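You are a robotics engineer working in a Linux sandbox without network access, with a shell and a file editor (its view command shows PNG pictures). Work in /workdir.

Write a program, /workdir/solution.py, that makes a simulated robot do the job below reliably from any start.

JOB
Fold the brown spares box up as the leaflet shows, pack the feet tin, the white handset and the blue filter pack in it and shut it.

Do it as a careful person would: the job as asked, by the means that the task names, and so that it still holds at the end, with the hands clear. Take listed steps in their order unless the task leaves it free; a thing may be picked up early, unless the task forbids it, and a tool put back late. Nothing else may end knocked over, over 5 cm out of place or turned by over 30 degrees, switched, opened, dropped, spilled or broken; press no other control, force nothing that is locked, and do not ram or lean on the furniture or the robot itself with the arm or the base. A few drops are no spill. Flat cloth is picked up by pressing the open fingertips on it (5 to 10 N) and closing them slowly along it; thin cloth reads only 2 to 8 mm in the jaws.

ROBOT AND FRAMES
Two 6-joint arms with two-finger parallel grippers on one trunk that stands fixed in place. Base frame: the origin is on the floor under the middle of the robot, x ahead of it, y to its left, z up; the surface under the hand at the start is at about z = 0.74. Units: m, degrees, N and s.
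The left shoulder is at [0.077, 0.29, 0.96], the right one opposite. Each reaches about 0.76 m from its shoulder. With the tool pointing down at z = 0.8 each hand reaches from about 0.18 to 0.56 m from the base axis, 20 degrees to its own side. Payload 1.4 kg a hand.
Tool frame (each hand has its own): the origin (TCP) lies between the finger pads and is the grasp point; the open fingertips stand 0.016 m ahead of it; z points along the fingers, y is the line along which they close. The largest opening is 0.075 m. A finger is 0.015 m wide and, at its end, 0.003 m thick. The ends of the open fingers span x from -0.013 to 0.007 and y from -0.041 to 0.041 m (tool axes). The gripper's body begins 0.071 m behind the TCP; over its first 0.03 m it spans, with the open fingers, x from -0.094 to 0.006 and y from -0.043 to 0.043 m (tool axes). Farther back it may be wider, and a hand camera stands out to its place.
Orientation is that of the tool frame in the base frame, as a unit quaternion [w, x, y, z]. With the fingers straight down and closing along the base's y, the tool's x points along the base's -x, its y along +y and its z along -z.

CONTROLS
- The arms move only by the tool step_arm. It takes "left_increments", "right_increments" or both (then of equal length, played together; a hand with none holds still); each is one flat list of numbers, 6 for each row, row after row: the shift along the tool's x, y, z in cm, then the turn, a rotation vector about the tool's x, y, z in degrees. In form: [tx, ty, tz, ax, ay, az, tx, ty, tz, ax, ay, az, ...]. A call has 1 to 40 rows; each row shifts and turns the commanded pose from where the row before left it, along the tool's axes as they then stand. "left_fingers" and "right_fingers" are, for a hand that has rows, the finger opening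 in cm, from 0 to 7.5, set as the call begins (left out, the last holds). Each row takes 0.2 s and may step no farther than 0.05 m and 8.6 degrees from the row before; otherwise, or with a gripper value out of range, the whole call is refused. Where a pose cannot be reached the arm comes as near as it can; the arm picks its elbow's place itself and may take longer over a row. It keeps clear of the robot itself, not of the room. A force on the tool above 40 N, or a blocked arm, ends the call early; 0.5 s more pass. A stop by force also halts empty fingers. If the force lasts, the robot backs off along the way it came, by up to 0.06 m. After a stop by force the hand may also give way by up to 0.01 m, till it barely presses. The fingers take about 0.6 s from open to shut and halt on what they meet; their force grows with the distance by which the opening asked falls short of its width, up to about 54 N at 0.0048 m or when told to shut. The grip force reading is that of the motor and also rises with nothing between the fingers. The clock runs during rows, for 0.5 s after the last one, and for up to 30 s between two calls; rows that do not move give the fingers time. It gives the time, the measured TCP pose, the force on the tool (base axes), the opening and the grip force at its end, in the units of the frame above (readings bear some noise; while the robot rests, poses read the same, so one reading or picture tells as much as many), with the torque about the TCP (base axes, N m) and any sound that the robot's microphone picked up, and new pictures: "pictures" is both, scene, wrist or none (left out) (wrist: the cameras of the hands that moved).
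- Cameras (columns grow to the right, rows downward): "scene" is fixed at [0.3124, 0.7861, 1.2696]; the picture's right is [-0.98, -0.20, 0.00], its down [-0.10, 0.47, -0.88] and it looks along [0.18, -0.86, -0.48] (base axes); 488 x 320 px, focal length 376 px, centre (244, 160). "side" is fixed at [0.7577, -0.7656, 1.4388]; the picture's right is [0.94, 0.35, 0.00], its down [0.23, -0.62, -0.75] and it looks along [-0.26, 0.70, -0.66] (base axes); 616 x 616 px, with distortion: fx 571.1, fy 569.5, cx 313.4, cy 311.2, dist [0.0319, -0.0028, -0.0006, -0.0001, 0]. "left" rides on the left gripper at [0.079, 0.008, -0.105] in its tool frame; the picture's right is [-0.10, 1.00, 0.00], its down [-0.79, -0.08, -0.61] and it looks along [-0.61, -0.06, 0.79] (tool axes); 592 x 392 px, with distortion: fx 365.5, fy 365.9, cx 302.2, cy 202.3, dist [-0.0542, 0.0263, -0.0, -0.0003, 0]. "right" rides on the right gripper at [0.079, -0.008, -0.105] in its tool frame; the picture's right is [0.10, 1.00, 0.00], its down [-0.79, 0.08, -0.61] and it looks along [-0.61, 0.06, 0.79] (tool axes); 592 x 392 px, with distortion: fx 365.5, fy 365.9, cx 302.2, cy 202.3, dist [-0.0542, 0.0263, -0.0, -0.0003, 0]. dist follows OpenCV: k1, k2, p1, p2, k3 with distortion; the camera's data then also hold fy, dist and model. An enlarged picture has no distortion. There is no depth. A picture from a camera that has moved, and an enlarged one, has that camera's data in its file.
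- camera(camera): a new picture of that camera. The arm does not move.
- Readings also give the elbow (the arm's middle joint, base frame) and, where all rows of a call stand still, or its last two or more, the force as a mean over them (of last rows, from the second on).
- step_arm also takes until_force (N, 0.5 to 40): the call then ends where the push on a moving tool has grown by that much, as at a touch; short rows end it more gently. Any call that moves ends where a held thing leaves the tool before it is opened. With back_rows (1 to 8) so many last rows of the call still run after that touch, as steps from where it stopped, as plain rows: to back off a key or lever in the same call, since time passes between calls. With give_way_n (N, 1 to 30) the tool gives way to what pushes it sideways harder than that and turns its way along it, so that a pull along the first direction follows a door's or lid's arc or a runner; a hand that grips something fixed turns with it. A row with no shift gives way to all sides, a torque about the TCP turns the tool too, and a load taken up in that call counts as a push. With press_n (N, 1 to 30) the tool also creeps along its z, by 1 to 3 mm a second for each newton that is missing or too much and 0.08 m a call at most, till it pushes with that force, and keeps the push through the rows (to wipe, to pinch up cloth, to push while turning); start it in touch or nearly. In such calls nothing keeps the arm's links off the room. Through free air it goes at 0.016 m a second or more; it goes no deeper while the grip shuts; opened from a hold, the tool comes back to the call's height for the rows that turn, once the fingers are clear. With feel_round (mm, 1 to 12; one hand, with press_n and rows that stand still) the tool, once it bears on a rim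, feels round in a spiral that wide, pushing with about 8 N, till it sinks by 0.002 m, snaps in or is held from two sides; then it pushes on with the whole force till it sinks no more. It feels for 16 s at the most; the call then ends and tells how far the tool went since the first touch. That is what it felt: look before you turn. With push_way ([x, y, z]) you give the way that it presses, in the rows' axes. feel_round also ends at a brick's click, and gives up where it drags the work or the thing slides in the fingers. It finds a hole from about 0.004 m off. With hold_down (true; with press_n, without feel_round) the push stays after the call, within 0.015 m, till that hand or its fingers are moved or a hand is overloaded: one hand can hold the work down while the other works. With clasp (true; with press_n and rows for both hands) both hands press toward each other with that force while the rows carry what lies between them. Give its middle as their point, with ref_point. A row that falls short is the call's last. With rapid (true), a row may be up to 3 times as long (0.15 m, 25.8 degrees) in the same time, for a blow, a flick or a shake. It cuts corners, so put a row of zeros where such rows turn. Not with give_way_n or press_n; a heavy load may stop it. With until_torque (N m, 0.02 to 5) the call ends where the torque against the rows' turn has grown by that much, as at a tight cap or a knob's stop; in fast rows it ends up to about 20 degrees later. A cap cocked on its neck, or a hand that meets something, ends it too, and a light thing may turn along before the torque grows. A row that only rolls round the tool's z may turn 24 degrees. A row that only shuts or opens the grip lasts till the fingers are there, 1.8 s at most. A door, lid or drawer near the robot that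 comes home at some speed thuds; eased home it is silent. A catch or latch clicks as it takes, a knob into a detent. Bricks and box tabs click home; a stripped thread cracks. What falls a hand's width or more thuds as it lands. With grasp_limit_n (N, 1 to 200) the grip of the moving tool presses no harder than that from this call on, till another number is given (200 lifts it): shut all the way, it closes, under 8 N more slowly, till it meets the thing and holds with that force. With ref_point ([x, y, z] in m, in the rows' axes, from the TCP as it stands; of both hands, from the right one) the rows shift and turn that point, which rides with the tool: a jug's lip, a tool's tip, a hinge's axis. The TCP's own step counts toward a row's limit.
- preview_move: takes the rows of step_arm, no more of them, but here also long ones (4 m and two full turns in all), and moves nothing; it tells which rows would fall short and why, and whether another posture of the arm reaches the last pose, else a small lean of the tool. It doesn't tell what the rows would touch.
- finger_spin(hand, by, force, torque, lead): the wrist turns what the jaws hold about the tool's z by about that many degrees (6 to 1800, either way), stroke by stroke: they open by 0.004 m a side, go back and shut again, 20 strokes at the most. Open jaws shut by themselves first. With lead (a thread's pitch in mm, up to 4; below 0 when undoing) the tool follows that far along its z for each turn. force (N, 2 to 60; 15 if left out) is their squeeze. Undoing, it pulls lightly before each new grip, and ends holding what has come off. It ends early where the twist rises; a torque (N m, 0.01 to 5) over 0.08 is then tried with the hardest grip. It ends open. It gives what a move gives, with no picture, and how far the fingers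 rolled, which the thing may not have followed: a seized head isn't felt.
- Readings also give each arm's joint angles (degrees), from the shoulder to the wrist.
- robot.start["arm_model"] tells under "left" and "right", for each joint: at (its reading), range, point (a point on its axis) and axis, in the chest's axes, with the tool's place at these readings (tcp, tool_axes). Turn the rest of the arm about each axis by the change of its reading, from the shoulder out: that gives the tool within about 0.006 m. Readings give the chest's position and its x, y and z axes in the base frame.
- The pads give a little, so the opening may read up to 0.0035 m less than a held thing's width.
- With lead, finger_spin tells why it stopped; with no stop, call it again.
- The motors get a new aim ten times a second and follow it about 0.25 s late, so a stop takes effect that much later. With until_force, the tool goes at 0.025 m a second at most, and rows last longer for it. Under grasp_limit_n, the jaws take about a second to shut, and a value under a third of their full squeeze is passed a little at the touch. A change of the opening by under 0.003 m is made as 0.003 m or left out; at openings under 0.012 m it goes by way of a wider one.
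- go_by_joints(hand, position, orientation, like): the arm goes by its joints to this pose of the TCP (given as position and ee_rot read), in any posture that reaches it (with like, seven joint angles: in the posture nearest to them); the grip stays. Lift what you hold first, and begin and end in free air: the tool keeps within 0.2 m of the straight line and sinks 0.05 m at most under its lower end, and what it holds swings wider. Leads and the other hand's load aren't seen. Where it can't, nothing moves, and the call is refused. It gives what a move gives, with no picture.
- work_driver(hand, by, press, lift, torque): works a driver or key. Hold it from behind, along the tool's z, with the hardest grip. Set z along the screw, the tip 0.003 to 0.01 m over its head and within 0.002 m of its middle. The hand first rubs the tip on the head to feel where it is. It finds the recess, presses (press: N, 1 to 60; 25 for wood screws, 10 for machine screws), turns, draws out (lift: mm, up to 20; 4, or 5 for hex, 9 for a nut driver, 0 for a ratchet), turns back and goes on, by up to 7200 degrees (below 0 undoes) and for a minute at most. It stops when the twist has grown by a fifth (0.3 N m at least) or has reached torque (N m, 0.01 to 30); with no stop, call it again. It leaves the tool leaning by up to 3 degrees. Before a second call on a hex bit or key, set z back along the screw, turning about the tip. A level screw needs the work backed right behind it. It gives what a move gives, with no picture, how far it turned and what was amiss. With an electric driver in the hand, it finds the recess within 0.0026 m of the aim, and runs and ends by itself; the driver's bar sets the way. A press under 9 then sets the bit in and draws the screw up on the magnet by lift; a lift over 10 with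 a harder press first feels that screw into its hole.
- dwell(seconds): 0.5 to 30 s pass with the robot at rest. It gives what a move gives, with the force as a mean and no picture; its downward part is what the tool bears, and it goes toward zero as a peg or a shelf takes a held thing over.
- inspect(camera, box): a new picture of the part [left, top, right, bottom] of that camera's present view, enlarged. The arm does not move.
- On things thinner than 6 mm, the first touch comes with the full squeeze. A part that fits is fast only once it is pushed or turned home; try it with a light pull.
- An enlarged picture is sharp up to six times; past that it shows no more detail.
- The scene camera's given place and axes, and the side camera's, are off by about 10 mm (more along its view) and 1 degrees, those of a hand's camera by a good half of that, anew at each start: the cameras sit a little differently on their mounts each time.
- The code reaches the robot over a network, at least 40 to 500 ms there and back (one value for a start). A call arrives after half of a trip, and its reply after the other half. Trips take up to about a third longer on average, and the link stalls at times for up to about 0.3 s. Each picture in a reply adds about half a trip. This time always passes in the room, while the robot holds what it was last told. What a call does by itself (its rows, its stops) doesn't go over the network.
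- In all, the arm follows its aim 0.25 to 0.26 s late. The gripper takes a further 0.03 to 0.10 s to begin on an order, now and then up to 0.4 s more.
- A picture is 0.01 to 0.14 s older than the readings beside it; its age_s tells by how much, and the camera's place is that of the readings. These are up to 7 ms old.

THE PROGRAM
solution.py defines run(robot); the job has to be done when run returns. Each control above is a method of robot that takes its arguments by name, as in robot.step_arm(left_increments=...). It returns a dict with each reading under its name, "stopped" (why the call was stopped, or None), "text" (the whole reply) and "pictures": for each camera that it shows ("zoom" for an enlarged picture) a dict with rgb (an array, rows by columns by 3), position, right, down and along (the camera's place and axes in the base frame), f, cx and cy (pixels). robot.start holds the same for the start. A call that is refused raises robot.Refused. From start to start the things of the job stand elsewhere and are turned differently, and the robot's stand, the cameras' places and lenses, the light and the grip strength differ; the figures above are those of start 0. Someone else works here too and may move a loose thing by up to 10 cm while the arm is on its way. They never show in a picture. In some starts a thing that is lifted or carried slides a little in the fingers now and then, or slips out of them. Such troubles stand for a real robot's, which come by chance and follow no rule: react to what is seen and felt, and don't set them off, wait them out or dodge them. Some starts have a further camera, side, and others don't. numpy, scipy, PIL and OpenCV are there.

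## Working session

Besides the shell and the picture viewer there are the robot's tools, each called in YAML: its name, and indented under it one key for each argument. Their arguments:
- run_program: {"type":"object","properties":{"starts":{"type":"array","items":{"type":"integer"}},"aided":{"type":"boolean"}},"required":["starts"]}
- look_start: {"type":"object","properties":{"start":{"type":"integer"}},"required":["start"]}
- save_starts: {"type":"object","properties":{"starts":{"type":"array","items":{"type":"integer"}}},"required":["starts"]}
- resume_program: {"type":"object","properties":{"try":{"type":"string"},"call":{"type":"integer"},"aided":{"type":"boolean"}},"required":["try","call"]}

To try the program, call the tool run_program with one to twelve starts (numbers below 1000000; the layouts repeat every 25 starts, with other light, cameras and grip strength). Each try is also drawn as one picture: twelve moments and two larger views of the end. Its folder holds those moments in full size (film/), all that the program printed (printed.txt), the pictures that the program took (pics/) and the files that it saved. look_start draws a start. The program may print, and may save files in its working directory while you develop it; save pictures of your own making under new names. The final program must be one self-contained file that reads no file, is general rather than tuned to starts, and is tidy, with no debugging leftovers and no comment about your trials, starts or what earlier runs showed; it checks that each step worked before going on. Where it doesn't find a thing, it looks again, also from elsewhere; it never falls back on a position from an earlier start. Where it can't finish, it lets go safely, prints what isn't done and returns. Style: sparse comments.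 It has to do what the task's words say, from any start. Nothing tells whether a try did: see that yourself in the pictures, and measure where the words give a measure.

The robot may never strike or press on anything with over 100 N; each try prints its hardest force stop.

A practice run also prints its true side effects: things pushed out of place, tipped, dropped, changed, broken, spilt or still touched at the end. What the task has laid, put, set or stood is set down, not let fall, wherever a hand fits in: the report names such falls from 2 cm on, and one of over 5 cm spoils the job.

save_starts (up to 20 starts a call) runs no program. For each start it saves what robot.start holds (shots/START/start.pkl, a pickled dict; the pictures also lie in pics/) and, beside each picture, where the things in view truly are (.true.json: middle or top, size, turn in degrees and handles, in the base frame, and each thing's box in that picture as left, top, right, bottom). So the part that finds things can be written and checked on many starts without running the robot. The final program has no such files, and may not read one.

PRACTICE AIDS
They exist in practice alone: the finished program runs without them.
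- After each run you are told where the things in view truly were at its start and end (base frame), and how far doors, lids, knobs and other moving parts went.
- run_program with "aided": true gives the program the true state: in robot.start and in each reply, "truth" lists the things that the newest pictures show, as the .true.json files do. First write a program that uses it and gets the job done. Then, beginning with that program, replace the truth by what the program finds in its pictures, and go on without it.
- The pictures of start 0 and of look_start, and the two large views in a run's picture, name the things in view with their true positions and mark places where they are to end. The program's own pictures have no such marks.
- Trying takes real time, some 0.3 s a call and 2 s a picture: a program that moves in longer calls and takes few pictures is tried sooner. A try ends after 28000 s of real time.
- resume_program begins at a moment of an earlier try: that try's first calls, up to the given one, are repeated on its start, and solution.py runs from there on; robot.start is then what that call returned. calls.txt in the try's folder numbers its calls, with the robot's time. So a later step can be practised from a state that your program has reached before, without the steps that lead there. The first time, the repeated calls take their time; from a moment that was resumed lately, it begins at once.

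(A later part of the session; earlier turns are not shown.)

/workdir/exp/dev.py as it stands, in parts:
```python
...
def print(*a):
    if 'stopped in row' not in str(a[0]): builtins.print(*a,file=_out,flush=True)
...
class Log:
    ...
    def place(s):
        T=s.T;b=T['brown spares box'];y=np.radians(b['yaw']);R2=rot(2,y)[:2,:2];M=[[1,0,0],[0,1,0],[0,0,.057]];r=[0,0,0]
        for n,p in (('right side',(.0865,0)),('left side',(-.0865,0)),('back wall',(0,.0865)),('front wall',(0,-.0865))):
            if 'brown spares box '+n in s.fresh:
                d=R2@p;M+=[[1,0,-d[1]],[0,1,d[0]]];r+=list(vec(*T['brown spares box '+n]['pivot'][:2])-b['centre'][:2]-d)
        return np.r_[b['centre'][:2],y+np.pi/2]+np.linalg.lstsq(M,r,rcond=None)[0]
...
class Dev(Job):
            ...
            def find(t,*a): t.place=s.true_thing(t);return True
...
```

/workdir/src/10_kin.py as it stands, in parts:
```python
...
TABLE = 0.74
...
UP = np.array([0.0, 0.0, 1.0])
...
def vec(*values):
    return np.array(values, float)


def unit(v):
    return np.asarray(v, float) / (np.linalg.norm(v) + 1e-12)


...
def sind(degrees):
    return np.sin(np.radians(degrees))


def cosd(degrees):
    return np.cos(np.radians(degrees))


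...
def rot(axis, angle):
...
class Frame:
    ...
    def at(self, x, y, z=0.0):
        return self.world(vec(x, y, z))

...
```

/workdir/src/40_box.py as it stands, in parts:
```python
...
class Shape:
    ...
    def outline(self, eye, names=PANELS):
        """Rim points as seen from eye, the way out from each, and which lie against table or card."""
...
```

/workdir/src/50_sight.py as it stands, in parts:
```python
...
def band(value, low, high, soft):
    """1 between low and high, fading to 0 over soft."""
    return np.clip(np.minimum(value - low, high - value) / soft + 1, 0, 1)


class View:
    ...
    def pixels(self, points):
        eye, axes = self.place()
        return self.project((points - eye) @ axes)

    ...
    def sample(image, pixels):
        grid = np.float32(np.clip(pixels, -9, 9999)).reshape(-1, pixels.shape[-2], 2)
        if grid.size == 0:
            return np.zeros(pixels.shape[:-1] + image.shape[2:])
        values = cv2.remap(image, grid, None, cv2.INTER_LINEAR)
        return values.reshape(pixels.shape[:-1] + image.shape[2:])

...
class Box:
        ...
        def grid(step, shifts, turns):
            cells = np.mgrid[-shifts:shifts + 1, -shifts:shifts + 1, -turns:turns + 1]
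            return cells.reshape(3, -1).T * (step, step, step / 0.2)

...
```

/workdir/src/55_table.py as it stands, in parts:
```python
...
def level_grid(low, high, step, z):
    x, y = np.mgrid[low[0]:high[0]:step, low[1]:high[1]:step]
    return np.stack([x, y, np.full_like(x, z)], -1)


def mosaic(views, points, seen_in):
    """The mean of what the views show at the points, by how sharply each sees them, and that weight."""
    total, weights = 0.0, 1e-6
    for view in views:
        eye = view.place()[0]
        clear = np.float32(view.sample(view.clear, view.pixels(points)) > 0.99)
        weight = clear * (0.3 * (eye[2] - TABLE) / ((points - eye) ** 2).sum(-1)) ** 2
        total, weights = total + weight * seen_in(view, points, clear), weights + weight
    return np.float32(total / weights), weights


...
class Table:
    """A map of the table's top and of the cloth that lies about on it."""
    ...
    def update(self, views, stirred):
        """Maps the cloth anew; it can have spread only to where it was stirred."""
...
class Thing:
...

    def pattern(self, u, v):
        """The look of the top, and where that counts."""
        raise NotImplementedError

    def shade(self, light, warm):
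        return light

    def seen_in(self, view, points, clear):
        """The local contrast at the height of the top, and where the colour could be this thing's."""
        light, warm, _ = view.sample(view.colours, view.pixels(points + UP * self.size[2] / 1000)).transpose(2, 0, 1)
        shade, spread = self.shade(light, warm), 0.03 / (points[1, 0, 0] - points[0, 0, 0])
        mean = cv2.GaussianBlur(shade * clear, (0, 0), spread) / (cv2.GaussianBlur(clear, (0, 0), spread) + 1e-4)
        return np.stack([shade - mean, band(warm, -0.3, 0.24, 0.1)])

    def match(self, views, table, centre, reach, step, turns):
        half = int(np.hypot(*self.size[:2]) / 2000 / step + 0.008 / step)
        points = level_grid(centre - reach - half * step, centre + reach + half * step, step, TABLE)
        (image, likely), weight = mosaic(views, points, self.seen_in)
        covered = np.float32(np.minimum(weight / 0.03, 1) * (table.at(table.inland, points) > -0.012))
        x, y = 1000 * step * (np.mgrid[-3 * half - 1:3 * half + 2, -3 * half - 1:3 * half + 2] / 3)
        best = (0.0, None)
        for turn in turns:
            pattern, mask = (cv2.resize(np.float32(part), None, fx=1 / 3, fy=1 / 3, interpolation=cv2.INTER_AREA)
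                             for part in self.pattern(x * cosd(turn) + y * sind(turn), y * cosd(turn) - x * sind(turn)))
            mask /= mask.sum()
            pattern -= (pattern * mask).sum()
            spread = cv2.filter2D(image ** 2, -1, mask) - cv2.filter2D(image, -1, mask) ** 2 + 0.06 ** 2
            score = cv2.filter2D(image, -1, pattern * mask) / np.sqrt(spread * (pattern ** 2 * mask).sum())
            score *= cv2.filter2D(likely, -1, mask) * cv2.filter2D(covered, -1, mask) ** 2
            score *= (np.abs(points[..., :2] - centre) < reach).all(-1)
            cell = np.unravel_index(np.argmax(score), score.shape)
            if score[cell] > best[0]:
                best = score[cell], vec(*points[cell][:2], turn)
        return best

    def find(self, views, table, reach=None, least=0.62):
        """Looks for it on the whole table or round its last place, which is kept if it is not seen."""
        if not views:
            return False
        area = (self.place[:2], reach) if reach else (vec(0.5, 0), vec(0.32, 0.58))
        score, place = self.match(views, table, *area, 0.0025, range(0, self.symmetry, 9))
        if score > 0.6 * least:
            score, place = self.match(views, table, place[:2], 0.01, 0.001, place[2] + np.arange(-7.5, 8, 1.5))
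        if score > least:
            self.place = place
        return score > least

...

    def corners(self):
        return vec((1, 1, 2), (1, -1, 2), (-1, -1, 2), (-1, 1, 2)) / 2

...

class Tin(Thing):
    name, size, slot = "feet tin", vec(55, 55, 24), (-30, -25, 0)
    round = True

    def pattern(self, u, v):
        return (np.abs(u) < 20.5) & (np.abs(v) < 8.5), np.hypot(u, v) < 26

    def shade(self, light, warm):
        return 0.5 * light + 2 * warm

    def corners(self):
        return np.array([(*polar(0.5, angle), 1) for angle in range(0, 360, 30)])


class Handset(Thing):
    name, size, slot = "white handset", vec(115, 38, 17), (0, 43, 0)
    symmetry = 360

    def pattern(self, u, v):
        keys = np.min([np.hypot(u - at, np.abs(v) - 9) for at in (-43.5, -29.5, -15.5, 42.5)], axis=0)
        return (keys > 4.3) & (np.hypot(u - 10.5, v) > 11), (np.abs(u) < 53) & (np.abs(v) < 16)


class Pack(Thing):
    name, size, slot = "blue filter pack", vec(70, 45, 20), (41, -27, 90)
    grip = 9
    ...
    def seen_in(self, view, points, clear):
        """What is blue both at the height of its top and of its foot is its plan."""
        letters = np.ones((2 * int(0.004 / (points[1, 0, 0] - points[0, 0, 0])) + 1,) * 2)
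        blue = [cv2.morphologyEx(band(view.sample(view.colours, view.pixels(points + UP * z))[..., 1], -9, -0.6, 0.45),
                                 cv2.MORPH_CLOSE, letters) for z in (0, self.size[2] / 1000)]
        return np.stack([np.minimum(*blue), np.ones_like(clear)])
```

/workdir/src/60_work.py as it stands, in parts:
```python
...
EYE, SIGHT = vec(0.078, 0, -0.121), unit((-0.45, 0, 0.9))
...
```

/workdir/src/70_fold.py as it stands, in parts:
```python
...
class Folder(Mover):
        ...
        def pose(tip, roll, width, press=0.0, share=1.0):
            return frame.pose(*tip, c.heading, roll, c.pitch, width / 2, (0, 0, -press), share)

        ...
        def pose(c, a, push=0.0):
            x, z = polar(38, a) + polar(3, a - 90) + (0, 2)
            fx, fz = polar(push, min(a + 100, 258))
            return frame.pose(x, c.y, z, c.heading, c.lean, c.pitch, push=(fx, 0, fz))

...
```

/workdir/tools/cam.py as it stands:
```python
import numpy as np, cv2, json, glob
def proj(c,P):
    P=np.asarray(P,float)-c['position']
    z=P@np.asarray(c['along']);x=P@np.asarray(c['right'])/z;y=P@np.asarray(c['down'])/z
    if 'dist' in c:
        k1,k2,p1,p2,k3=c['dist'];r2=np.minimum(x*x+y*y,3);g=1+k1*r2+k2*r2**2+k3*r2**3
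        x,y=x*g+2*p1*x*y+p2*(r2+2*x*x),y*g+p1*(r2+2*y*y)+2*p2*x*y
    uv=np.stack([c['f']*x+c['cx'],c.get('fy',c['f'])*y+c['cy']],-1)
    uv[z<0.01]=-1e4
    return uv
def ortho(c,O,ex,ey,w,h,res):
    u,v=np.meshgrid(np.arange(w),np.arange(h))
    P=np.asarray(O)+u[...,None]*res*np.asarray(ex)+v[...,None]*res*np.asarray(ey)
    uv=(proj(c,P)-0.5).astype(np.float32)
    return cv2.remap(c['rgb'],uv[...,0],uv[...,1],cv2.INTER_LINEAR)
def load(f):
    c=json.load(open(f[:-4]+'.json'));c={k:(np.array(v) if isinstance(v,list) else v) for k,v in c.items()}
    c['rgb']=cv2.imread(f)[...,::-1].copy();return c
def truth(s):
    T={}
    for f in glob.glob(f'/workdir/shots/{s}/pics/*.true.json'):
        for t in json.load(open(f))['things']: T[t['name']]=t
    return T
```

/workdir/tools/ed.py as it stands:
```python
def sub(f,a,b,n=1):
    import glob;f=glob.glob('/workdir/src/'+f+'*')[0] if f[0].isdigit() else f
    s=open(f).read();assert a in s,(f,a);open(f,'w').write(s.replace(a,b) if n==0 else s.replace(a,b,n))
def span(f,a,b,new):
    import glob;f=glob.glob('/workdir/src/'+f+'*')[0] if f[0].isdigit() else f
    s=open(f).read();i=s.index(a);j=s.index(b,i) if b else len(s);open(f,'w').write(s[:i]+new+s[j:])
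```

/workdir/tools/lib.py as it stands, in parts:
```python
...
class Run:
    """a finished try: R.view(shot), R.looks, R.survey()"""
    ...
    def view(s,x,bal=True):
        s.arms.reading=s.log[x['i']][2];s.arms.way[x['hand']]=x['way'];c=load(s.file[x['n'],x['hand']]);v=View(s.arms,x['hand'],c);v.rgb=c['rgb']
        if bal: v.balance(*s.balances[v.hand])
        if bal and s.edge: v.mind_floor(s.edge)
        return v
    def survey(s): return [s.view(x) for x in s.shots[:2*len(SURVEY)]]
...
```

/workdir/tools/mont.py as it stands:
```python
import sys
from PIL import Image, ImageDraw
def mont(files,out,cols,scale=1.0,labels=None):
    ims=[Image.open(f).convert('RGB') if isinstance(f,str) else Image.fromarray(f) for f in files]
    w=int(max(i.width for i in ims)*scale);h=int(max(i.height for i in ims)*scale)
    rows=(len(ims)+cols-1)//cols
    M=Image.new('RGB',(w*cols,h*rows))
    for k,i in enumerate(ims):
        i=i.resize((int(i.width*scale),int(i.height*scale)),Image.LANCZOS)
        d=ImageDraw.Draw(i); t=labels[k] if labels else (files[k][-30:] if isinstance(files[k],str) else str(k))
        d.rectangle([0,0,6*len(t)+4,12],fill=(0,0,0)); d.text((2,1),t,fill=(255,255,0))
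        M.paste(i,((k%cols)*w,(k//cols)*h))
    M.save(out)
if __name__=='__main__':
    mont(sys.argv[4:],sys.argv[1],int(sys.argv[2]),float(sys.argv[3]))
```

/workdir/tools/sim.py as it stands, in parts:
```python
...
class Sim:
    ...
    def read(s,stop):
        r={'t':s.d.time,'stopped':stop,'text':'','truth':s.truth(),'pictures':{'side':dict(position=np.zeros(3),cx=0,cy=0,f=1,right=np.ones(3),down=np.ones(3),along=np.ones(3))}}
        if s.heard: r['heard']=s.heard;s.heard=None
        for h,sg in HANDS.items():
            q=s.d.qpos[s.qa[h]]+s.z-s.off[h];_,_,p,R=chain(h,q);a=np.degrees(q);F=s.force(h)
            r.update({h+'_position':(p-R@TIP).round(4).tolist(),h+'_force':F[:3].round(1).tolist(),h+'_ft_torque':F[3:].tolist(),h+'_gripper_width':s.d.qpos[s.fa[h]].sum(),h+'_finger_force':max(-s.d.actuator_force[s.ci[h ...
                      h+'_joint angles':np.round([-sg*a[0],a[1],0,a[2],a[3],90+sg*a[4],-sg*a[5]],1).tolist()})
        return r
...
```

View /workdir/view/a.png

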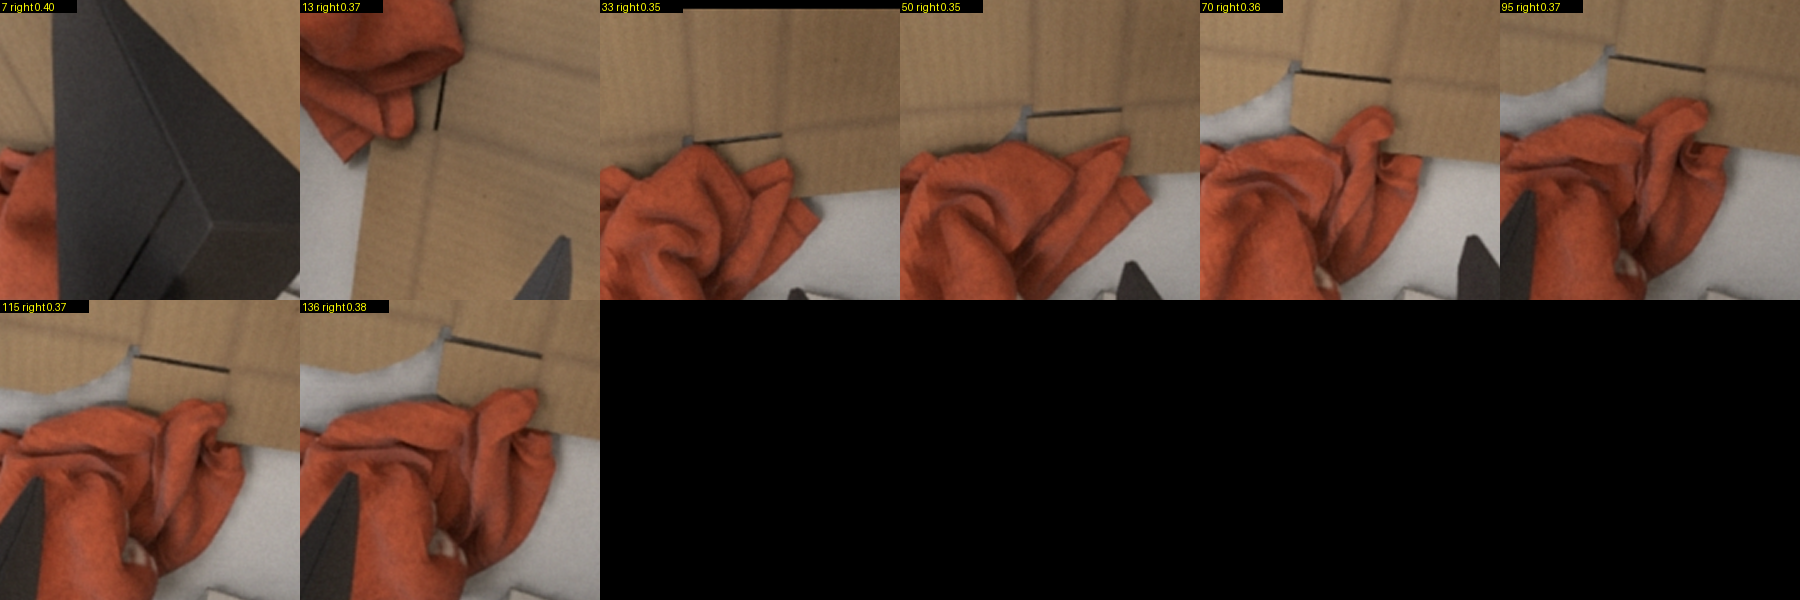

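```bash
cd /workdir; sed -n '/^def tool_axes/,/^def /p;/^class Frame/,/^def /p' src/10_kin.py; sed -n '/^class View/,/^class Box/p' src/50_sight.py; cat > /tmp/t.py <<'E'
exec(open('/workdir/tools/lib.py').read())
R=Run(sys.argv[1]);V=R.survey();T=Table(V)
ims=[]
for c in ((.39,-.566),(.223,.353)):
    P=level_grid(vec(*c)-.1,vec(*c)+.1,.0005,TABLE+.024)
    rgb,w=mosaic(V,P,lambda v,p,_:v.sample(np.float32(v.rgb),v.pixels(p)).transpose(2,0,1));ims.append(rgb.transpose(1,2,0).astype(np.uint8)[::-1,::-1].copy())
    t=Tin();print(c,w[200,200],t.match(V,T,vec(*c),.02,.0025,range(0,180,9)),t.match(V,T,vec(*c),.01,.001,range(0,180,3)))
mont(ims,'view/a.png',2,1)
E
python3 /tmp/t.py 063.60
```

```text
def tool_axes(heading, lean=0.0, toward=0.0):
    """Fingers down with their flared side toward heading, then leant to point toward a bearing."""
    t = np.radians(toward)
    return (exp_rot(np.radians(lean) * vec(np.sin(t), -np.cos(t), 0))
            @ rot(2, np.radians(heading)) @ np.diag([-1.0, 1, -1]))


class Frame:
class Frame:
    """Level axes on the table, in mm and degrees; they may be mirrored."""
    """Level axes on the table, in mm and degrees; they may be mirrored."""


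    def __init__(self, origin, ex, ey):
    def __init__(self, origin, ex, ey):
        self.origin, self.axes = origin, np.column_stack([ex, ey, UP])
        self.origin, self.axes = origin, np.column_stack([ex, ey, UP])
        self.mirror = np.sign(cross(ex, ey)[2])
        self.mirror = np.sign(cross(ex, ey)[2])


    def at(self, x, y, z=0.0):
    def at(self, x, y, z=0.0):
        return self.world(vec(x, y, z))
        return self.world(vec(x, y, z))


    def world(self, points):
    def world(self, points):
        return self.origin + points @ self.axes.T / 1000
        return self.origin + points @ self.axes.T / 1000


    def local(self, point):
    def local(self, point):
        return 1000 * (point - self.origin) @ self.axes
        return 1000 * (point - self.origin) @ self.axes


    def sub(self, x, y, ex, ey):
    def sub(self, x, y, ex, ey):
        return Frame(self.at(x, y), self.axes[:, :2] @ ex, self.axes[:, :2] @ ey)
        return Frame(self.at(x, y), self.axes[:, :2] @ ex, self.axes[:, :2] @ ey)


    def pose(self, x, y, z, heading, lean_x=0.0, lean_y=0.0, aside=0.0, push=(0, 0, 0), share=1.0):
    def pose(self, x, y, z, heading, lean_x=0.0, lean_y=0.0, aside=0.0, push=(0, 0, 0), share=1.0):
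        """Flared side toward heading, fingers pointing along x and y by the leans.
        """Flared side toward heading, fingers pointing along x and y by the leans.


        With aside, the tool's middle lies that far from the point along the closing line, toward x.
        With aside, the tool's middle lies that far from the point along the closing line, toward x.
        """
        """
        heading, lean_x, lean_y = np.radians([heading, lean_x, lean_y])
        heading, lean_x, lean_y = np.radians([heading, lean_x, lean_y])
        R = self.axes @ rot(1, -lean_x) @ rot(0, lean_y) @ rot(2, heading) * (-1, self.mirror, -1)
        R = self.axes @ rot(1, -lean_x) @ rot(0, lean_y) @ rot(2, heading) * (-1, self.mirror, -1)
        shift = -np.sign(np.sin(heading)) * self.mirror * aside / 1000 * R[:, 1]
        shift = -np.sign(np.sin(heading)) * self.mirror * aside / 1000 * R[:, 1]
        force = self.axes @ push
        force = self.axes @ push
        return self.at(x, y, z) + shift, R, np.r_[force, share * cross(force, shift)]
        return self.at(x, y, z) + shift, R, np.r_[force, share * cross(force, shift)]
class View:
    """A picture from a hand's camera, with its colours taken relative to the table's."""

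    def __init__(self, arms, hand, picture):
        self.arms, self.hand, self.q, self.way = arms, hand, arms.joints(hand), arms.way[hand].copy()
        self.cal = self.pose = None
        p, R = arms.read_pose(hand)
        axes = np.column_stack([picture[key] for key in ("right", "down", "along")])
        self.mount = R.T @ (picture["position"] - p), R.T @ axes
        self.focal = vec(picture["f"], picture.get("fy", picture["f"]))
        self.centre = vec(picture["cx"], picture["cy"]) - 0.5
        self.lens = picture.get("dist", np.zeros(5))
        red, green, blue = np.log(cv2.GaussianBlur(np.float32(picture["rgb"]), (0, 0), 0.8) + 6).T
        self.colours = np.stack([(red + green + blue) / 3, red - blue, 2 * green - red - blue]).T.copy()

    def table_colour(self):
        x, y = np.mgrid[0.3:0.65:0.005, -0.4:0.5:0.005]
        colours = self.sample(self.colours, self.pixels(np.stack([x, y, 0 * x + TABLE], -1)))
        colours = colours[colours[..., 0] > 0]
        return np.median(colours[colours[:, 0] >= np.percentile(colours[:, 0], 80)], axis=0)

    def balance(self, table_colour, fingers):
        self.colours -= np.float32(table_colour)
        light, warm, green = self.colours.transpose(2, 0, 1)
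        self.brown = band(warm, 0.3, 0.75, 0.12) * band(green, -0.04, 0.2, 0.08) * band(light, -1.7, 1, 0.3)
        self.card = self.brown * band(light, -1.3, 1, 0.3)
        self.table = band(warm, -0.15, 0.14, 0.12) * band(light, -0.9, 1, 0.4)
        self.cloth = band(warm, 0.5, 9, 0.15) * band(green, -9, -0.25, 0.15)
        self.clear = cv2.fillPoly(np.ones_like(self.card), fingers, 0)
        self.card *= self.clear
        self.table *= self.clear

    def mind_floor(self, edge):
        """Beyond the table's edge, what is brown but dark is floor rather than card."""
        eye, axes = self.place()
        a, b, c = cross(vec(0, 1, 0), vec(edge, 0, TABLE) - eye) @ axes
        v, u = np.indices(self.card.shape)
        beyond = a * (u - self.centre[0]) / self.focal[0] + b * (v - self.centre[1]) / self.focal[1] + c > 0
        self.card[beyond] *= band(self.colours[beyond, 0], -0.8, 1, 0.2)

    def place(self, cal=None):
        cal = self.arms.cal[self.hand] if cal is None else cal
        if cal is not self.cal:
            p, R = true_pose(self.hand, self.q, cal, self.way)
            self.cal = cal
            self.pose = p + R @ (self.mount[0] + cal[11:14]), R @ exp_rot(cal[14:17]) @ self.mount[1]
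        return self.pose

    def project(self, seen):
        """Pixels of points given in the camera's axes."""
        k1, k2, p1, p2, k3 = self.lens
        x, y = np.moveaxis(seen[..., :2] / np.maximum(seen[..., 2:], 1e-3), -1, 0)
        r2 = np.minimum(x * x + y * y, 2)
        gain = 1 + r2 * (k1 + r2 * (k2 + r2 * k3)) + np.clip(2 * p1 * y + 2 * p2 * x, -0.1, 0.1)
        return np.stack([x * gain + p2 * r2, y * gain + p1 * r2], -1) * self.focal + self.centre

    def pixels(self, points):
        eye, axes = self.place()
        return self.project((points - eye) @ axes)

    @staticmethod
    def sample(image, pixels):
        grid = np.float32(np.clip(pixels, -9, 9999)).reshape(-1, pixels.shape[-2], 2)
        if grid.size == 0:
            return np.zeros(pixels.shape[:-1] + image.shape[2:])
        values = cv2.remap(image, grid, None, cv2.INTER_LINEAR)
        return values.reshape(pixels.shape[:-1] + image.shape[2:])

    def outline(self, frame, shape, names=PANELS):
        """Points of the box's outline against the table, and the way out from each."""
        points, aside, outer, _ = shape.outline(frame.local(self.place()[0]), names)
        return frame.world(points[outer]), aside[outer] @ frame.axes.T

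    def across(self, points, aside, offsets):
        """The pixels on lines across an edge, and the lines' directions."""
        pixels = self.pixels(points)
        normals = self.pixels(points + 0.001 * aside) - pixels
        normals /= np.linalg.norm(normals, axis=1, keepdims=True) + 1e-9
        return pixels[:, None] + offsets[:, None] * normals[:, None], normals

    def pull(self, frame, shape, names, reach):
        """Normal equations for the small motion that lays the outline on the edges seen near it."""
        points, aside = self.outline(frame, shape, names)
        offsets = np.arange(-reach - 3.0, reach + 3.1, 0.5)
        lines, normals = self.across(points, aside, offsets)
        warm = self.sample(self.colours, lines)[..., 1]
        drop = (warm[:, 4:-8] - warm[:, 8:-4]) * (self.sample(self.card, lines)[:, :-12] > 0.3)
        drop *= self.sample(self.table, lines)[:, 12:] > 0.3
        best = np.argmax(drop * (1 - 0.2 * (offsets[6:-6] / reach) ** 2), axis=1)
        rows = np.nonzero((drop.max(1) > 0.12) & (best > 0) & (best < drop.shape[1] - 1))[0]
        a, b, c = (warm[rows, best[rows] + i + 4] - warm[rows, best[rows] + i + 8] for i in (-1, 0, 1))
        miss = offsets[best[rows] + 6] + np.clip(0.25 * (c - a) / np.maximum(2 * b - a - c, 1e-3), -0.5, 0.5)
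        eye, axes = self.place()
        seen = (points[rows] - eye) @ axes
        slope = np.stack([((self.project(seen + step) - self.project(seen)) * normals[rows]).sum(1)
                          for step in 1e-4 * np.eye(3)], 1) / 1e-4
        J = np.c_[slope, np.cross(seen, slope)]
        weight = 0.3 / ((0.25 * reach) ** 2 + miss ** 2)
        return J.T @ (J * weight[:, None]), J.T @ (weight * miss)

    def support(self, frame, shape, names):
        """How well the picture bears out the edges of these panels."""
        points, aside, outer, inner = shape.outline(frame.local(self.place()[0]), names)
        lines, _ = self.across(frame.world(points), aside @ frame.axes.T, vec(-8, -4, -1.5, 1.5, 4, 8))
        card, brown, clear = (self.sample(image, lines) for image in (self.card, self.brown, self.clear))
        light = self.sample(self.colours, lines)[..., 0]
        inside = brown[:, 2::-1]
        outside = np.maximum(card[:, 3:], brown[:, 3:] * band(light[:, 2::-1] - light[:, 3:], -0.12, 0.12, 0.2))
        against_table = (1.8 * inside * (1 - outside) - 1 + 0.5 * inside * outside) * clear[:, 2::-1] * clear[:, 3:]
        step = np.abs(light[:, 3] - light[:, 2]) - 0.5 * np.abs(light[:, 4] - light[:, 3])
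        against_card = (np.clip(step / 0.15, 0, 1) - 0.35 - (1 - brown[:, 1:4].max(1))) * clear[:, 1] * clear[:, 4]
        return against_table[outer].mean(1).sum() + against_card[inner].sum()


def camera_balance(views):
    """The table's colour in a camera, and the outlines of the fingers, which are dark in every view."""
    colour = np.median([view.table_colour() for view in views], axis=0)
    dark = np.percentile([view.colours[..., 0] for view in views], 85, axis=0) < colour[0] - 0.8
    fingers = cv2.dilate(cv2.erode(np.uint8(dark), np.ones((3, 3))), np.ones((11, 11)))
    return colour, list(cv2.findContours(fingers, cv2.RETR_EXTERNAL, cv2.CHAIN_APPROX_TC89_L1)[0])


VIEW_NOISE = np.diag([0.0003 ** 2] * 3 + [0.001 ** 2] * 3)


class Box:
(0.39, -0.566) 0.20555926440137479 (np.float32(0.6574889), array([  0.4 ,  -0.57, 144.  ])) (np.float32(0.67362106), array([  0.39,  -0.56, 147.  ]))
(0.223, 0.353) 0.7724775026563311 (np.float32(0.6352781), array([ 0.22,  0.35, 54.  ])) (np.float32(0.62841904), array([ 0.22,  0.35, 54.  ]))
```

View /workdir/view/a.png

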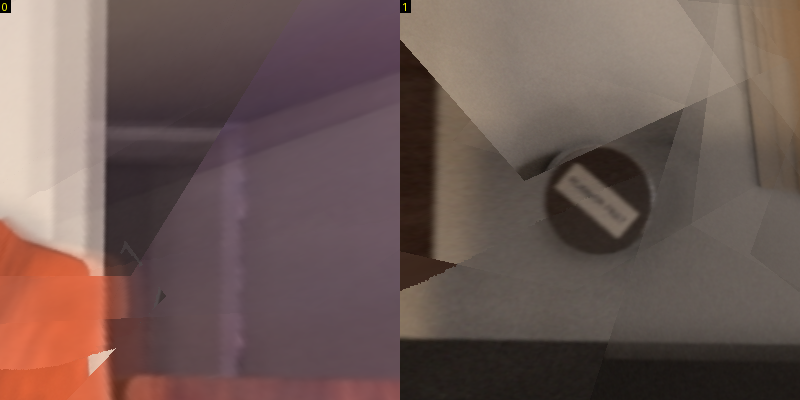

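```bash
cd /workdir; cat > /tmp/tins.py <<'E'
exec(open('/workdir/tools/lib.py').read())
def things_at(R,i):
    T={}
    for n,k,r in R.log[:i+1]: T.update({t['name']:t for t in r.get('truth',[])})
    return T
def mine(R,p):
    a,b=R.tf;return np.r_[b[:2]+rot(2,b[2]-a[2])[:2,:2]@(p[:2]-a[:2]),p[2]+b[2]-a[2]]
def true_thing(R,i,t):
    for n,k,r in R.log[i::-1]:
        for d in r.get('truth',[]):
            if d['name']==t.name: return mine(R,vec(*d['centre'][:2],np.radians(d['yaw']+90*(not t.round))))*(1,1,180/np.pi)
if __name__=='__main__':
  ims=[];L=[];rng=np.random.default_rng(1)
  for n in sys.argv[1:]:
    R=Run(n);t=Tin();got=[]
    for s in R.shots:
        p=true_thing(R,s['i'],t);R.arms.reading=R.log[s['i']][2];R.arms.way[s['hand']]=s['way'];P,M=R.arms.pose(s['hand']);e=P+M@EYE
        d=vec(*p[:2],TABLE)-e
        if np.linalg.norm(d)<.42 and unit(d)@(M@SIGHT)>.86: got.append((s,p))
    for j in sorted(rng.permutation(len(got))[:9]):
        s,p=got[j];v=R.view(s);P=level_grid(p[:2]-.04,p[:2]+.04,.0007,TABLE+.024);px=v.pixels(P)
        im=v.sample(v.rgb,px)[::-1,::-1].copy();u=vec(cosd(p[2]),sind(p[2]),0);c=vec(*p[:2],TABLE+.024)
        T=SimpleNamespace(inland=None,at=lambda f,q:1+0*q[...,0]);sc=t.match([v],T,p[:2],.008,.001,p[2]+np.arange(-9,10,3))[0]
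        lab=np.median(v.sample(v.colours,v.pixels((c+np.outer(np.linspace(-.017,.017,15),u))[None]))[0],0)
        ims.append(im);L.append('%.2f %.1f %.2f %.2f'%(sc,*lab))
  mont(ims,'view/a.png',11,1.3,L)
E
OMP_NUM_THREADS=1 python3 /tmp/tins.py 063.122 063.25 063.27 063.60 063.40 063.44 063.45
```

```text
(no output)
```

View /workdir/view/a.png

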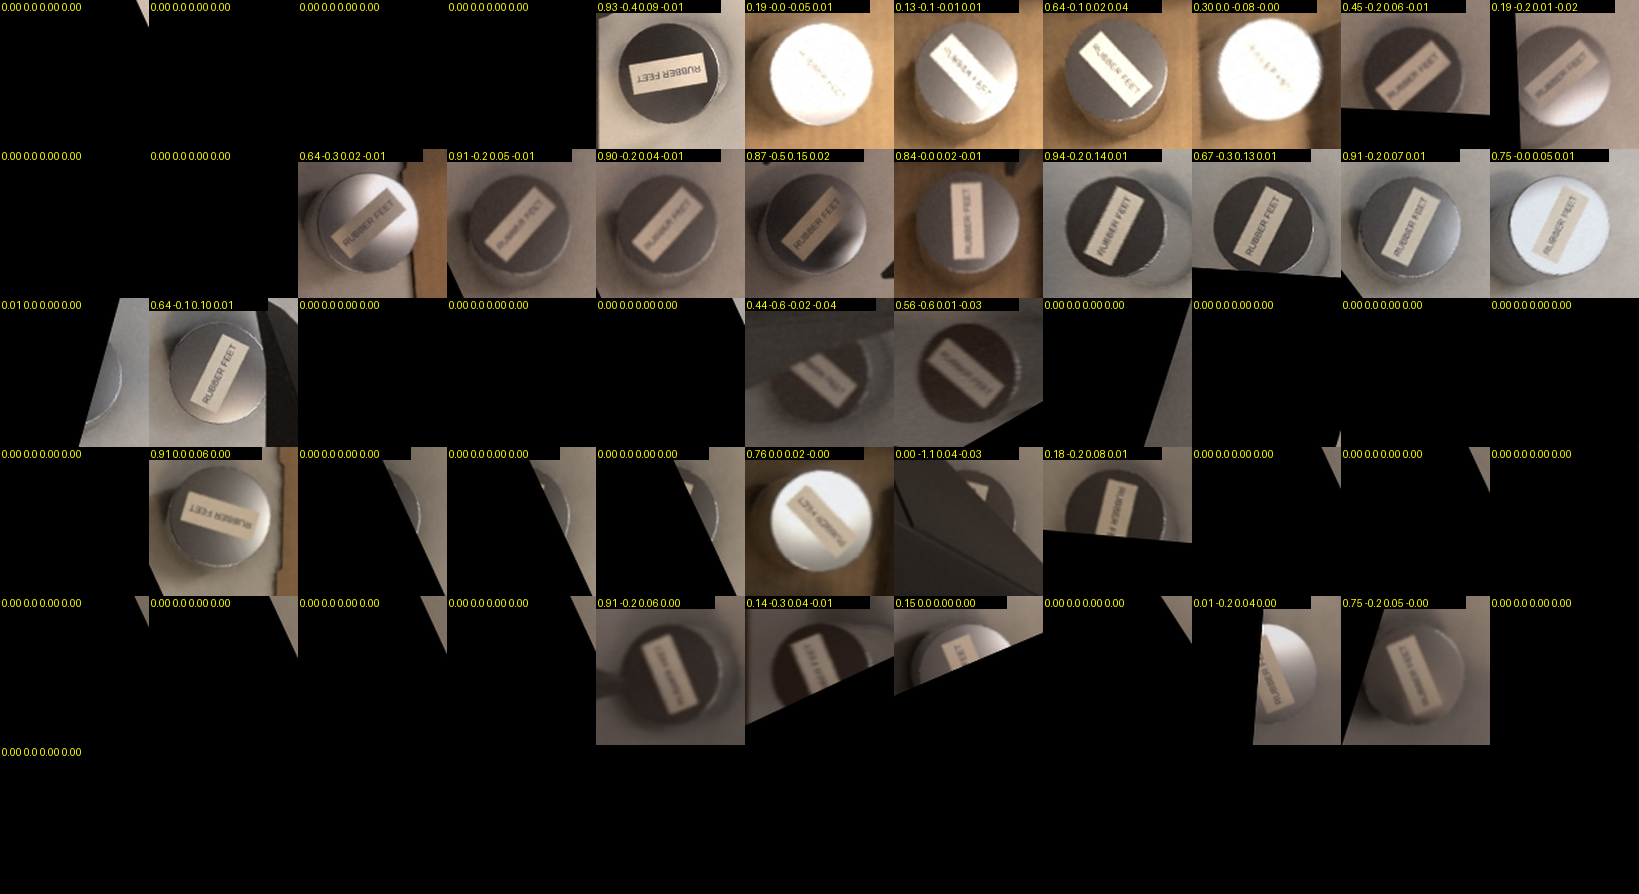

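```bash
cd /workdir; python3 - <<'E'
exec(open('tools/ed.py').read())
span('55','''    def shade(self, light, warm):
        return light
''','''    def find(self''','''    def seen_in(self, view, points, clear):
        """The local contrast at the height of the top, and where the colour could be this thing's."""
        light, warm, _ = self.top_view(view, points)
        spread = 0.03 / spacing(points)
        mean = blur(light * clear, spread) / (blur(clear, spread) + 1e-4)
        return np.stack([light - mean, band(warm, -0.3, 0.24, 0.1)])

    def top_view(self, view, points):
        return view.sample(view.colours, view.pixels(points + UP * self.size[2] / 1000)).transpose(2, 0, 1)

    def likeness(self, layers, pattern, mask):
        """How like this thing the picture is round each of its cells."""
        image, likely = layers
        pattern = pattern[0] - (pattern[0] * mask).sum()
        spread = cv2.filter2D(image ** 2, -1, mask) - cv2.filter2D(image, -1, mask) ** 2 + 0.06 ** 2
        fit = cv2.filter2D(image, -1, pattern * mask) / np.sqrt(spread * (pattern ** 2 * mask).sum())
        return fit * cv2.filter2D(likely, -1, mask)

    def match(self, views, table, centre, reach, step, turns):
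        half = int(np.hypot(*self.size[:2]) / 2000 / step + 0.008 / step)
        points = level_grid(centre - reach - half * step, centre + reach + half * step, step, TABLE)
        layers, weight = mosaic(views, points, self.seen_in)
        covered = np.float32(np.minimum(weight / 0.03, 1) * (table.at(table.inland, points) > -0.012))
        x, y = 1000 * step * (np.mgrid[-3 * half - 1:3 * half + 2, -3 * half - 1:3 * half + 2] / 3)
        best = (0.0, None)
        for turn in turns:
            parts = self.pattern(x * cosd(turn) + y * sind(turn), y * cosd(turn) - x * sind(turn))
            *pattern, mask = (cv2.resize(np.float32(part), None, fx=1 / 3, fy=1 / 3, interpolation=cv2.INTER_AREA)
                              for part in parts)
            mask /= mask.sum()
            score = self.likeness(layers, pattern, mask) * cv2.filter2D(covered, -1, mask) ** 2
            score *= (np.abs(points[..., :2] - centre) < reach).all(-1)
            cell = np.unravel_index(np.argmax(score), score.shape)
            if score[cell] > best[0]:
                best = score[cell], vec(*points[cell][:2], turn)
        return best

''')
span('55','''    def pattern(self, u, v):
        return (np.abs(u) < 20.5)''','''    def corners(self):
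        return np.array([(*polar''','''    def pattern(self, u, v):
        """Its top mirrors the room in any shade, so only the edges of its rim and its label count."""
        parts = []
        for beyond in (np.hypot(u, v) - 27.3, np.maximum(np.abs(u) - 20.5, np.abs(v) - 8.5)):
            on_edge, across = np.abs(beyond) < 1, np.arctan2(*np.gradient(beyond)[::-1])
            parts += [on_edge * wave(2 * across) / on_edge.mean() for wave in (np.cos, np.sin)]
        return *parts, np.hypot(u, v) < 29

    def seen_in(self, view, points, clear):
        """The edges at the height of the top, as vectors at twice the angle of their direction."""
        step = spacing(points)
        colours = self.top_view(view, points)[:2] * np.float32([1, 2])[:, None, None]
        gx, gy = np.gradient([blur(layer, 0.0006 / step) for layer in colours], step, axis=(1, 2))
        xx, yy, xy = (blur((a * b).sum(0), 0.0008 / step) for a, b in ((gx, gx), (gy, gy), (gx, gy)))
        return np.stack([xx - yy, 2 * xy]) / (xx + yy + G0 ** 2)

    def likeness(self, layers, pattern, mask):
        rim, label = (sum(cv2.filter2D(layer, -1, part) for layer, part in zip(layers, parts)) / mask.size
                      for parts in (pattern[:2], pattern[2:]))
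        return COMB(rim, label)

''')
sub('55','''def mosaic(views''','''def spacing(grid):
    return grid[1, 0, 0] - grid[0, 0, 0]


def blur(image, spread):
    return cv2.GaussianBlur(image, (0, 0), spread)


def mosaic(views''')
sub('55','''int(0.004 / (points[1, 0, 0] - points[0, 0, 0]))''','''int(0.004 / spacing(points))''')
E
cat > /tmp/ev.py <<'E'
exec(open('/tmp/tins.py').read().split("if __name__")[0])
G0=float(sys.argv[1]);MODE=[0]
def COMB(r,l): return [r,l,.6*r+.4*l][MODE[0]]
T0=SimpleNamespace(inland=None,at=lambda f,q:1+0*q[...,0])
for n in sys.argv[2:]:
    R=Run(n);t=Tin();o=[]
    for s in R.shots:
        p=true_thing(R,s['i'],t);R.arms.reading=R.log[s['i']][2];R.arms.way[s['hand']]=s['way'];P,M=R.arms.pose(s['hand']);e=P+M@EYE
        d=vec(*p[:2],TABLE)-e
        if np.linalg.norm(d)>.42 or unit(d)@(M@SIGHT)<.7: continue
        v=R.view(s)
        if v.sample(v.clear,v.pixels(t.outline(p)[None])).min()<.99: continue
        r=[]
        for MODE[0] in (0,1,2):
            sc,q=t.match([v],T0,p[:2],.01,.001,p[2]+np.arange(-9,10,3));r.append(sc)
        o.append('%d:%.0f/%.0f/%.0f(%.0f)'%(s['n'],*(100*np.array(r)),1000*np.hypot(*(q-p)[:2])))
    print(n,*o[::max(1,len(o)//14)])
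E
OMP_NUM_THREADS=1 python3 /tmp/ev.py 10 063.122 063.25 063.27 063.60 063.40 063.44 063.45
```

```text
063.122 668:96/92/95(2) 669:97/92/95(1) 670:98/92/95(1) 680:99/34/64(4) 685:99/59/82(3) 689:98/75/89(1) 696:99/38/68(5) 700:99/41/67(2) 707:98/92/95(2) 715:99/35/65(4) 716:99/31/67(2) 724:98/76/89(1) 742:99/45/77(1) 743:99/33/66(0) 747:98/91/94(3) 762:99/37/66(2) 767:98/86/93(3) 768:99/37/67(3) 769:99/24/62(2) 787:99/29/63(2) 788:99/29/65(1) 817:24/15/19(9) 818:33/10/21(9)
063.25 3:96/91/94(2) 9:89/92/89(3) 94:82/88/85(2) 168:81/88/84(2) 245:81/88/84(2) 297:91/92/91(2) 328:85/92/88(1) 395:83/92/87(3) 493:84/91/86(1) 566:83/92/87(1) 629:85/91/87(1) 688:83/92/86(1) 704:99/81/92(1) 727:98/91/95(1) 758:99/81/92(1)
063.27 3:97/92/95(1) 4:97/92/95(3) 5:92/86/89(1) 9:82/91/86(3) 11:95/89/93(2) 15:86/87/86(2)
063.60 4:86/86/85(2)
063.40 3:96/91/94(3) 7:96/92/94(1) 56:83/85/83(3) 111:84/86/84(3) 163:84/86/84(3) 217:83/85/83(3) 286:84/85/84(2) 334:83/86/83(3) 370:89/91/90(4) 530:86/92/87(4) 992:87/92/89(4) 1004:99/84/93(0) 1041:99/84/93(2) 1066:99/84/93(0)
063.44 7:96/90/94(4)
063.45
```

```bash
cd /workdir; cat > /tmp/ev2.py <<'E'
exec(open('/tmp/tins.py').read().split("if __name__")[0])
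import time
G0=float(sys.argv[1]);W=float(sys.argv[2])
def COMB(r,l): return W*r+(1-W)*l
class TM:
    def __init__(s,T,p): s.T=T;s.p=p;s.inland=T.inland
    def at(s,f,q): return np.where(np.linalg.norm(q[...,:2]-s.p[:2],axis=-1)<.04,-1,s.T.at(f,q))
def two(t,V,T,c,r):
    s,p=t.match(V,T,c,r,.0025,range(0,180,9))
    if p is None: return 0,0,vec(0,0,0)
    return (s,*t.match(V,T,p[:2],.01,.001,p[2]+np.arange(-7.5,8,1.5)))
for n in sys.argv[3:]:
    R=Run(n);t=Tin();V=R.survey();T=Table(V);p=true_thing(R,15,t);A=vec(.5,0),vec(.32,.58);t0=time.time()
    a=two(t,V,T,*A);dt=time.time()-t0;b=two(t,V,TM(T,p),*A)
    print(n,'survey true %.2f %.2f err %.0f'%(*a[:2],1000*np.hypot(*(a[2]-p)[:2])),'false %.2f %.2f'%b[:2],b[2],'%.1fs'%dt)
    o=[]
    for s in R.shots[::max(1,len(R.shots)//25)]:
        v=R.view(s);p=true_thing(R,s['i'],t);b=two(t,[v],TM(T,p),*A);o.append((round(float(b[1]),2),s['n'],s['hand'][0],b[2]))
    print('   single false',*sorted(o,key=lambda x:-x[0])[:3])
E
OMP_NUM_THREADS=1 python3 /tmp/ev2.py 10 .75 063.122 063.25 063.27 063.60 > /tmp/o1 & OMP_NUM_THREADS=1 python3 /tmp/ev2.py 10 .75 063.40 063.44 063.45 > /tmp/o2; wait; cat /tmp/o1 /tmp/o2
```

```text
063.122 survey true 0.77 0.84 err 2 false 0.50 0.48 [ 0.48 -0.23 81.  ] 1.5s
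   single false (0.59, 38, 'r', array([ 0.51, -0.27, 97.5 ])) (0.59, 197, 'r', array([ 0.51, -0.27, 99.  ])) (0.58, 17, 'r', array([ 0.48, -0.23, 91.5 ]))
063.25 survey true 0.82 0.88 err 3 false 0.40 0.41 [ 0.31 -0.56  3.  ] 1.3s
   single false (0.62, 777, 'l', array([  0.34,   0.13, 178.5 ])) (0.51, 543, 'r', array([  0.59,   0.02, 117.  ])) (0.51, 693, 'l', array([  0.62,   0.06, 123.  ]))
063.27 survey true 0.76 0.87 err 2 false 0.52 0.53 [ 0.68 -0.52 27.  ] 1.2s
   single false (0.5, 33, 'r', array([ 0.81, -0.13, 70.5 ])) (0.48, 3, 'l', array([ 0.52,  0.2 , 37.5 ])) (0.48, 70, 'r', array([ 0.78, -0.13,  0.  ]))
063.60 survey true 0.81 0.85 err 2 false 0.52 0.49 [ 0.62 -0.33 78.  ] 1.2s
   single false (0.63, 169, 'r', array([ 0.61, -0.33, 69.  ])) (0.63, 245, 'r', array([ 0.61, -0.34, 67.5 ])) (0.63, 338, 'r', array([ 0.61, -0.33, 73.5 ]))
063.40 survey true 0.78 0.87 err 2 false 0.51 0.54 [  0.63  -0.34 142.5 ] 1.5s
   single false (0.59, 1041, 'l', array([ 0.34,  0.11, -3.  ])) (0.57, 8, 'r', array([  0.64,  -0.34, 145.5 ])) (0.55, 3, 'l', array([ 0.46,  0.36, 94.5 ]))
063.44 survey true 0.83 0.87 err 3 false 0.53 0.50 [ 0.62 -0.27 63.  ] 1.3s
   single false (0.63, 195, 'r', array([ 0.63, -0.27, 64.5 ])) (0.63, 329, 'r', array([ 0.63, -0.27, 64.5 ])) (0.58, 448, 'r', array([ 0.61, -0.27, 91.5 ]))
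063.45 survey true 0.63 0.73 err 2 false 0.45 0.45 [ 0.35 -0.45  7.5 ] 1.2s
   single false (0.61, 76, 'r', array([ 0.61, -0.34, 31.5 ])) (0.6, 121, 'r', array([ 0.61, -0.34, 31.5 ])) (0.59, 35, 'r', array([ 0.61, -0.34, 31.5 ]))
```

```bash
cd /workdir; python3 - <<'E'
exec(open('tools/ed.py').read())
span('55','''class Tin(Thing):''','''    def corners(self):
        return np.array([(*polar''','''class Tin(Thing):
    """Its top mirrors the room in any shade, so it is known by its rim."""

    name, size, slot = "feet tin", vec(55, 55, 24), (-30, -25, 0)
    round, symmetry = True, 1

    def pattern(self, u, v):
        radius, angle = np.hypot(u, v), np.arctan2(v, u)
        arcs = [(np.abs(radius - 27.3) < 1) & (np.cos(angle - middle) > 0.96) for middle in np.radians(range(0, 360, 30))]
        return *[arc * wave(2 * angle) / arc.mean() for arc in arcs for wave in (np.cos, np.sin)], radius < 29

    def seen_in(self, view, points, clear):
        """The edges, as vectors at twice the angle of their direction, and where the colour could be its own."""
        step, (light, warm, green) = spacing(points), self.top_view(view, points)
        gx, gy = np.gradient([blur(layer, 0.0006 / step) for layer in (light, 2 * warm)], step, axis=(1, 2))
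        xx, yy, xy = (blur((a * b).sum(0), 0.0008 / step) for a, b in ((gx, gx), (gy, gy), (gx, gy)))
        likely = band(warm, -0.4, 0.6, 0.2) * band(green, -0.25, 9, 0.1)
        return np.stack([*np.divide([xx - yy, 2 * xy], xx + yy + G0 ** 2), likely])

    def likeness(self, layers, pattern, mask):
        arcs = [sum(cv2.filter2D(layer, -1, part) for layer, part in zip(layers[:2], pattern[i:])) / mask.size
                for i in range(0, len(pattern), 2)]
        return (np.mean(arcs, 0) - W * np.std(arcs, 0)) * cv2.filter2D(layers[2], -1, mask)

''')
sub('55','place[2] + np.arange(-7.5, 8, 1.5))','''place[2] + fine)''')
sub('55','''        if score > 0.6 * least:
''','''        if score > 0.6 * least:
            fine = 0 * place[2:] if self.round else np.arange(-7.5, 8, 1.5)
''')
E
sed -i 's/range(0,180,9)/[0]/;s/p\[2\]+np.arange(-7.5,8,1.5)/[0]/' /tmp/ev2.py
sed -i 's/^G0=float(sys.argv\[1\]);MODE=\[0\]/G0=float(sys.argv[1]);W=float(sys.argv[2]);MODE=[0]/;s/argv\[2:\]/argv[3:]/;s/for MODE\[0\] in (0,1,2)/for MODE[0] in (0,)/;s/p\[2\]+np.arange(-9,10,3)/[0]/;s#%.0f/%.0f/%.0f#%.0f#' /tmp/ev.py
export OMP_NUM_THREADS=1; A="063.122 063.25 063.27 063.60 063.40 063.44 063.45"; python3 /tmp/ev2.py 10 .6 $A | cut -c1-150 > /tmp/o1 & python3 /tmp/ev.py 10 .6 $A > /tmp/o2; wait; cat /tmp/o1 /tmp/o2
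```

```text
063.122 survey true 0.69 0.78 err 2 false 0.17 0.17 [ 0.52 -0.23  0.  ] 0.8s
   single false (0.43, 347, 'r', array([0.5 , 0.05, 0.  ])) (0.4, 639, 'r', array([0.71, 0.14, 0.  ])) (0.33, 311, 'l', array([0.47, 0.23, 0.  ]))
063.25 survey true 0.77 0.85 err 2 false 0.23 0.24 [ 0.31 -0.53  0.  ] 0.7s
   single false (0.38, 693, 'l', array([0.62, 0.06, 0.  ])) (0.37, 543, 'r', array([0.59, 0.02, 0.  ])) (0.34, 48, 'r', array([0.59, 0.02, 0.  ]))
063.27 survey true 0.72 0.85 err 2 false 0.23 0.23 [ 0.68 -0.53  0.  ] 0.7s
   single false (0.36, 45, 'r', array([0.32, 0.03, 0.  ])) (0.32, 3, 'l', array([0.52, 0.2 , 0.  ])) (0.32, 28, 'l', array([ 0.34, -0.53,  0.  ]))
063.60 survey true 0.74 0.79 err 2 false 0.29 0.26 [0.34 0.53 0.  ] 0.7s
   single false (0.42, 8, 'l', array([0.43, 0.35, 0.  ])) (0.4, 204, 'r', array([ 0.28, -0.  ,  0.  ])) (0.39, 385, 'r', array([0.24, 0.29, 0.  ]))
063.40 survey true 0.72 0.83 err 2 false 0.22 0.22 [ 0.37 -0.47  0.  ] 0.7s
   single false (0.49, 3, 'l', array([0.46, 0.36, 0.  ])) (0.4, 301, 'r', array([0.54, 0.37, 0.  ])) (0.4, 791, 'r', array([0.68, 0.11, 0.  ]))
063.44 survey true 0.80 0.81 err 4 false 0.22 0.24 [0.48 0.39 0.  ] 0.7s
   single false (0.4, 392, 'r', array([0.7 , 0.18, 0.  ])) (0.33, 13, 'r', array([ 0.34, -0.35,  0.  ])) (0.32, 632, 'l', array([0.49, 0.4 , 0.  ]))
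063.45 survey true 0.53 0.66 err 2 false 0.24 0.23 [0.38 0.25 0.  ] 0.6s
   single false (0.42, 117, 'r', array([0.45, 0.22, 0.  ])) (0.41, 179, 'r', array([ 0.4 , -0.19,  0.  ])) (0.4, 31, 'r', array([0.44, 0.22, 0.  ]))
063.122 668:95(2) 669:97(2) 670:97(2) 680:99(1) 685:98(2) 689:98(0) 696:99(3) 700:99(1) 707:97(2) 715:99(1) 716:99(3) 724:98(0) 742:99(1) 743:98(2) 747:97(2) 762:99(1) 767:98(2) 768:99(1) 769:98(2) 787:99(1) 788:98(1) 817:2(13) 818:14(6)
063.25 3:95(2) 9:83(6) 94:76(2) 168:73(2) 245:75(2) 297:86(4) 328:77(0) 395:76(2) 493:76(1) 566:76(0) 629:77(1) 688:73(1) 704:99(1) 727:97(0) 758:99(1)
063.27 3:96(2) 4:97(3) 5:87(2) 9:74(2) 11:94(2) 15:83(1)
063.60 4:80(3)
063.40 3:95(4) 7:94(2) 56:77(3) 111:78(3) 163:78(3) 217:77(3) 286:78(3) 334:75(3) 370:83(3) 530:76(3) 992:80(3) 1004:99(0) 1041:99(1) 1066:99(0)
063.44 7:94(5)
063.45
```

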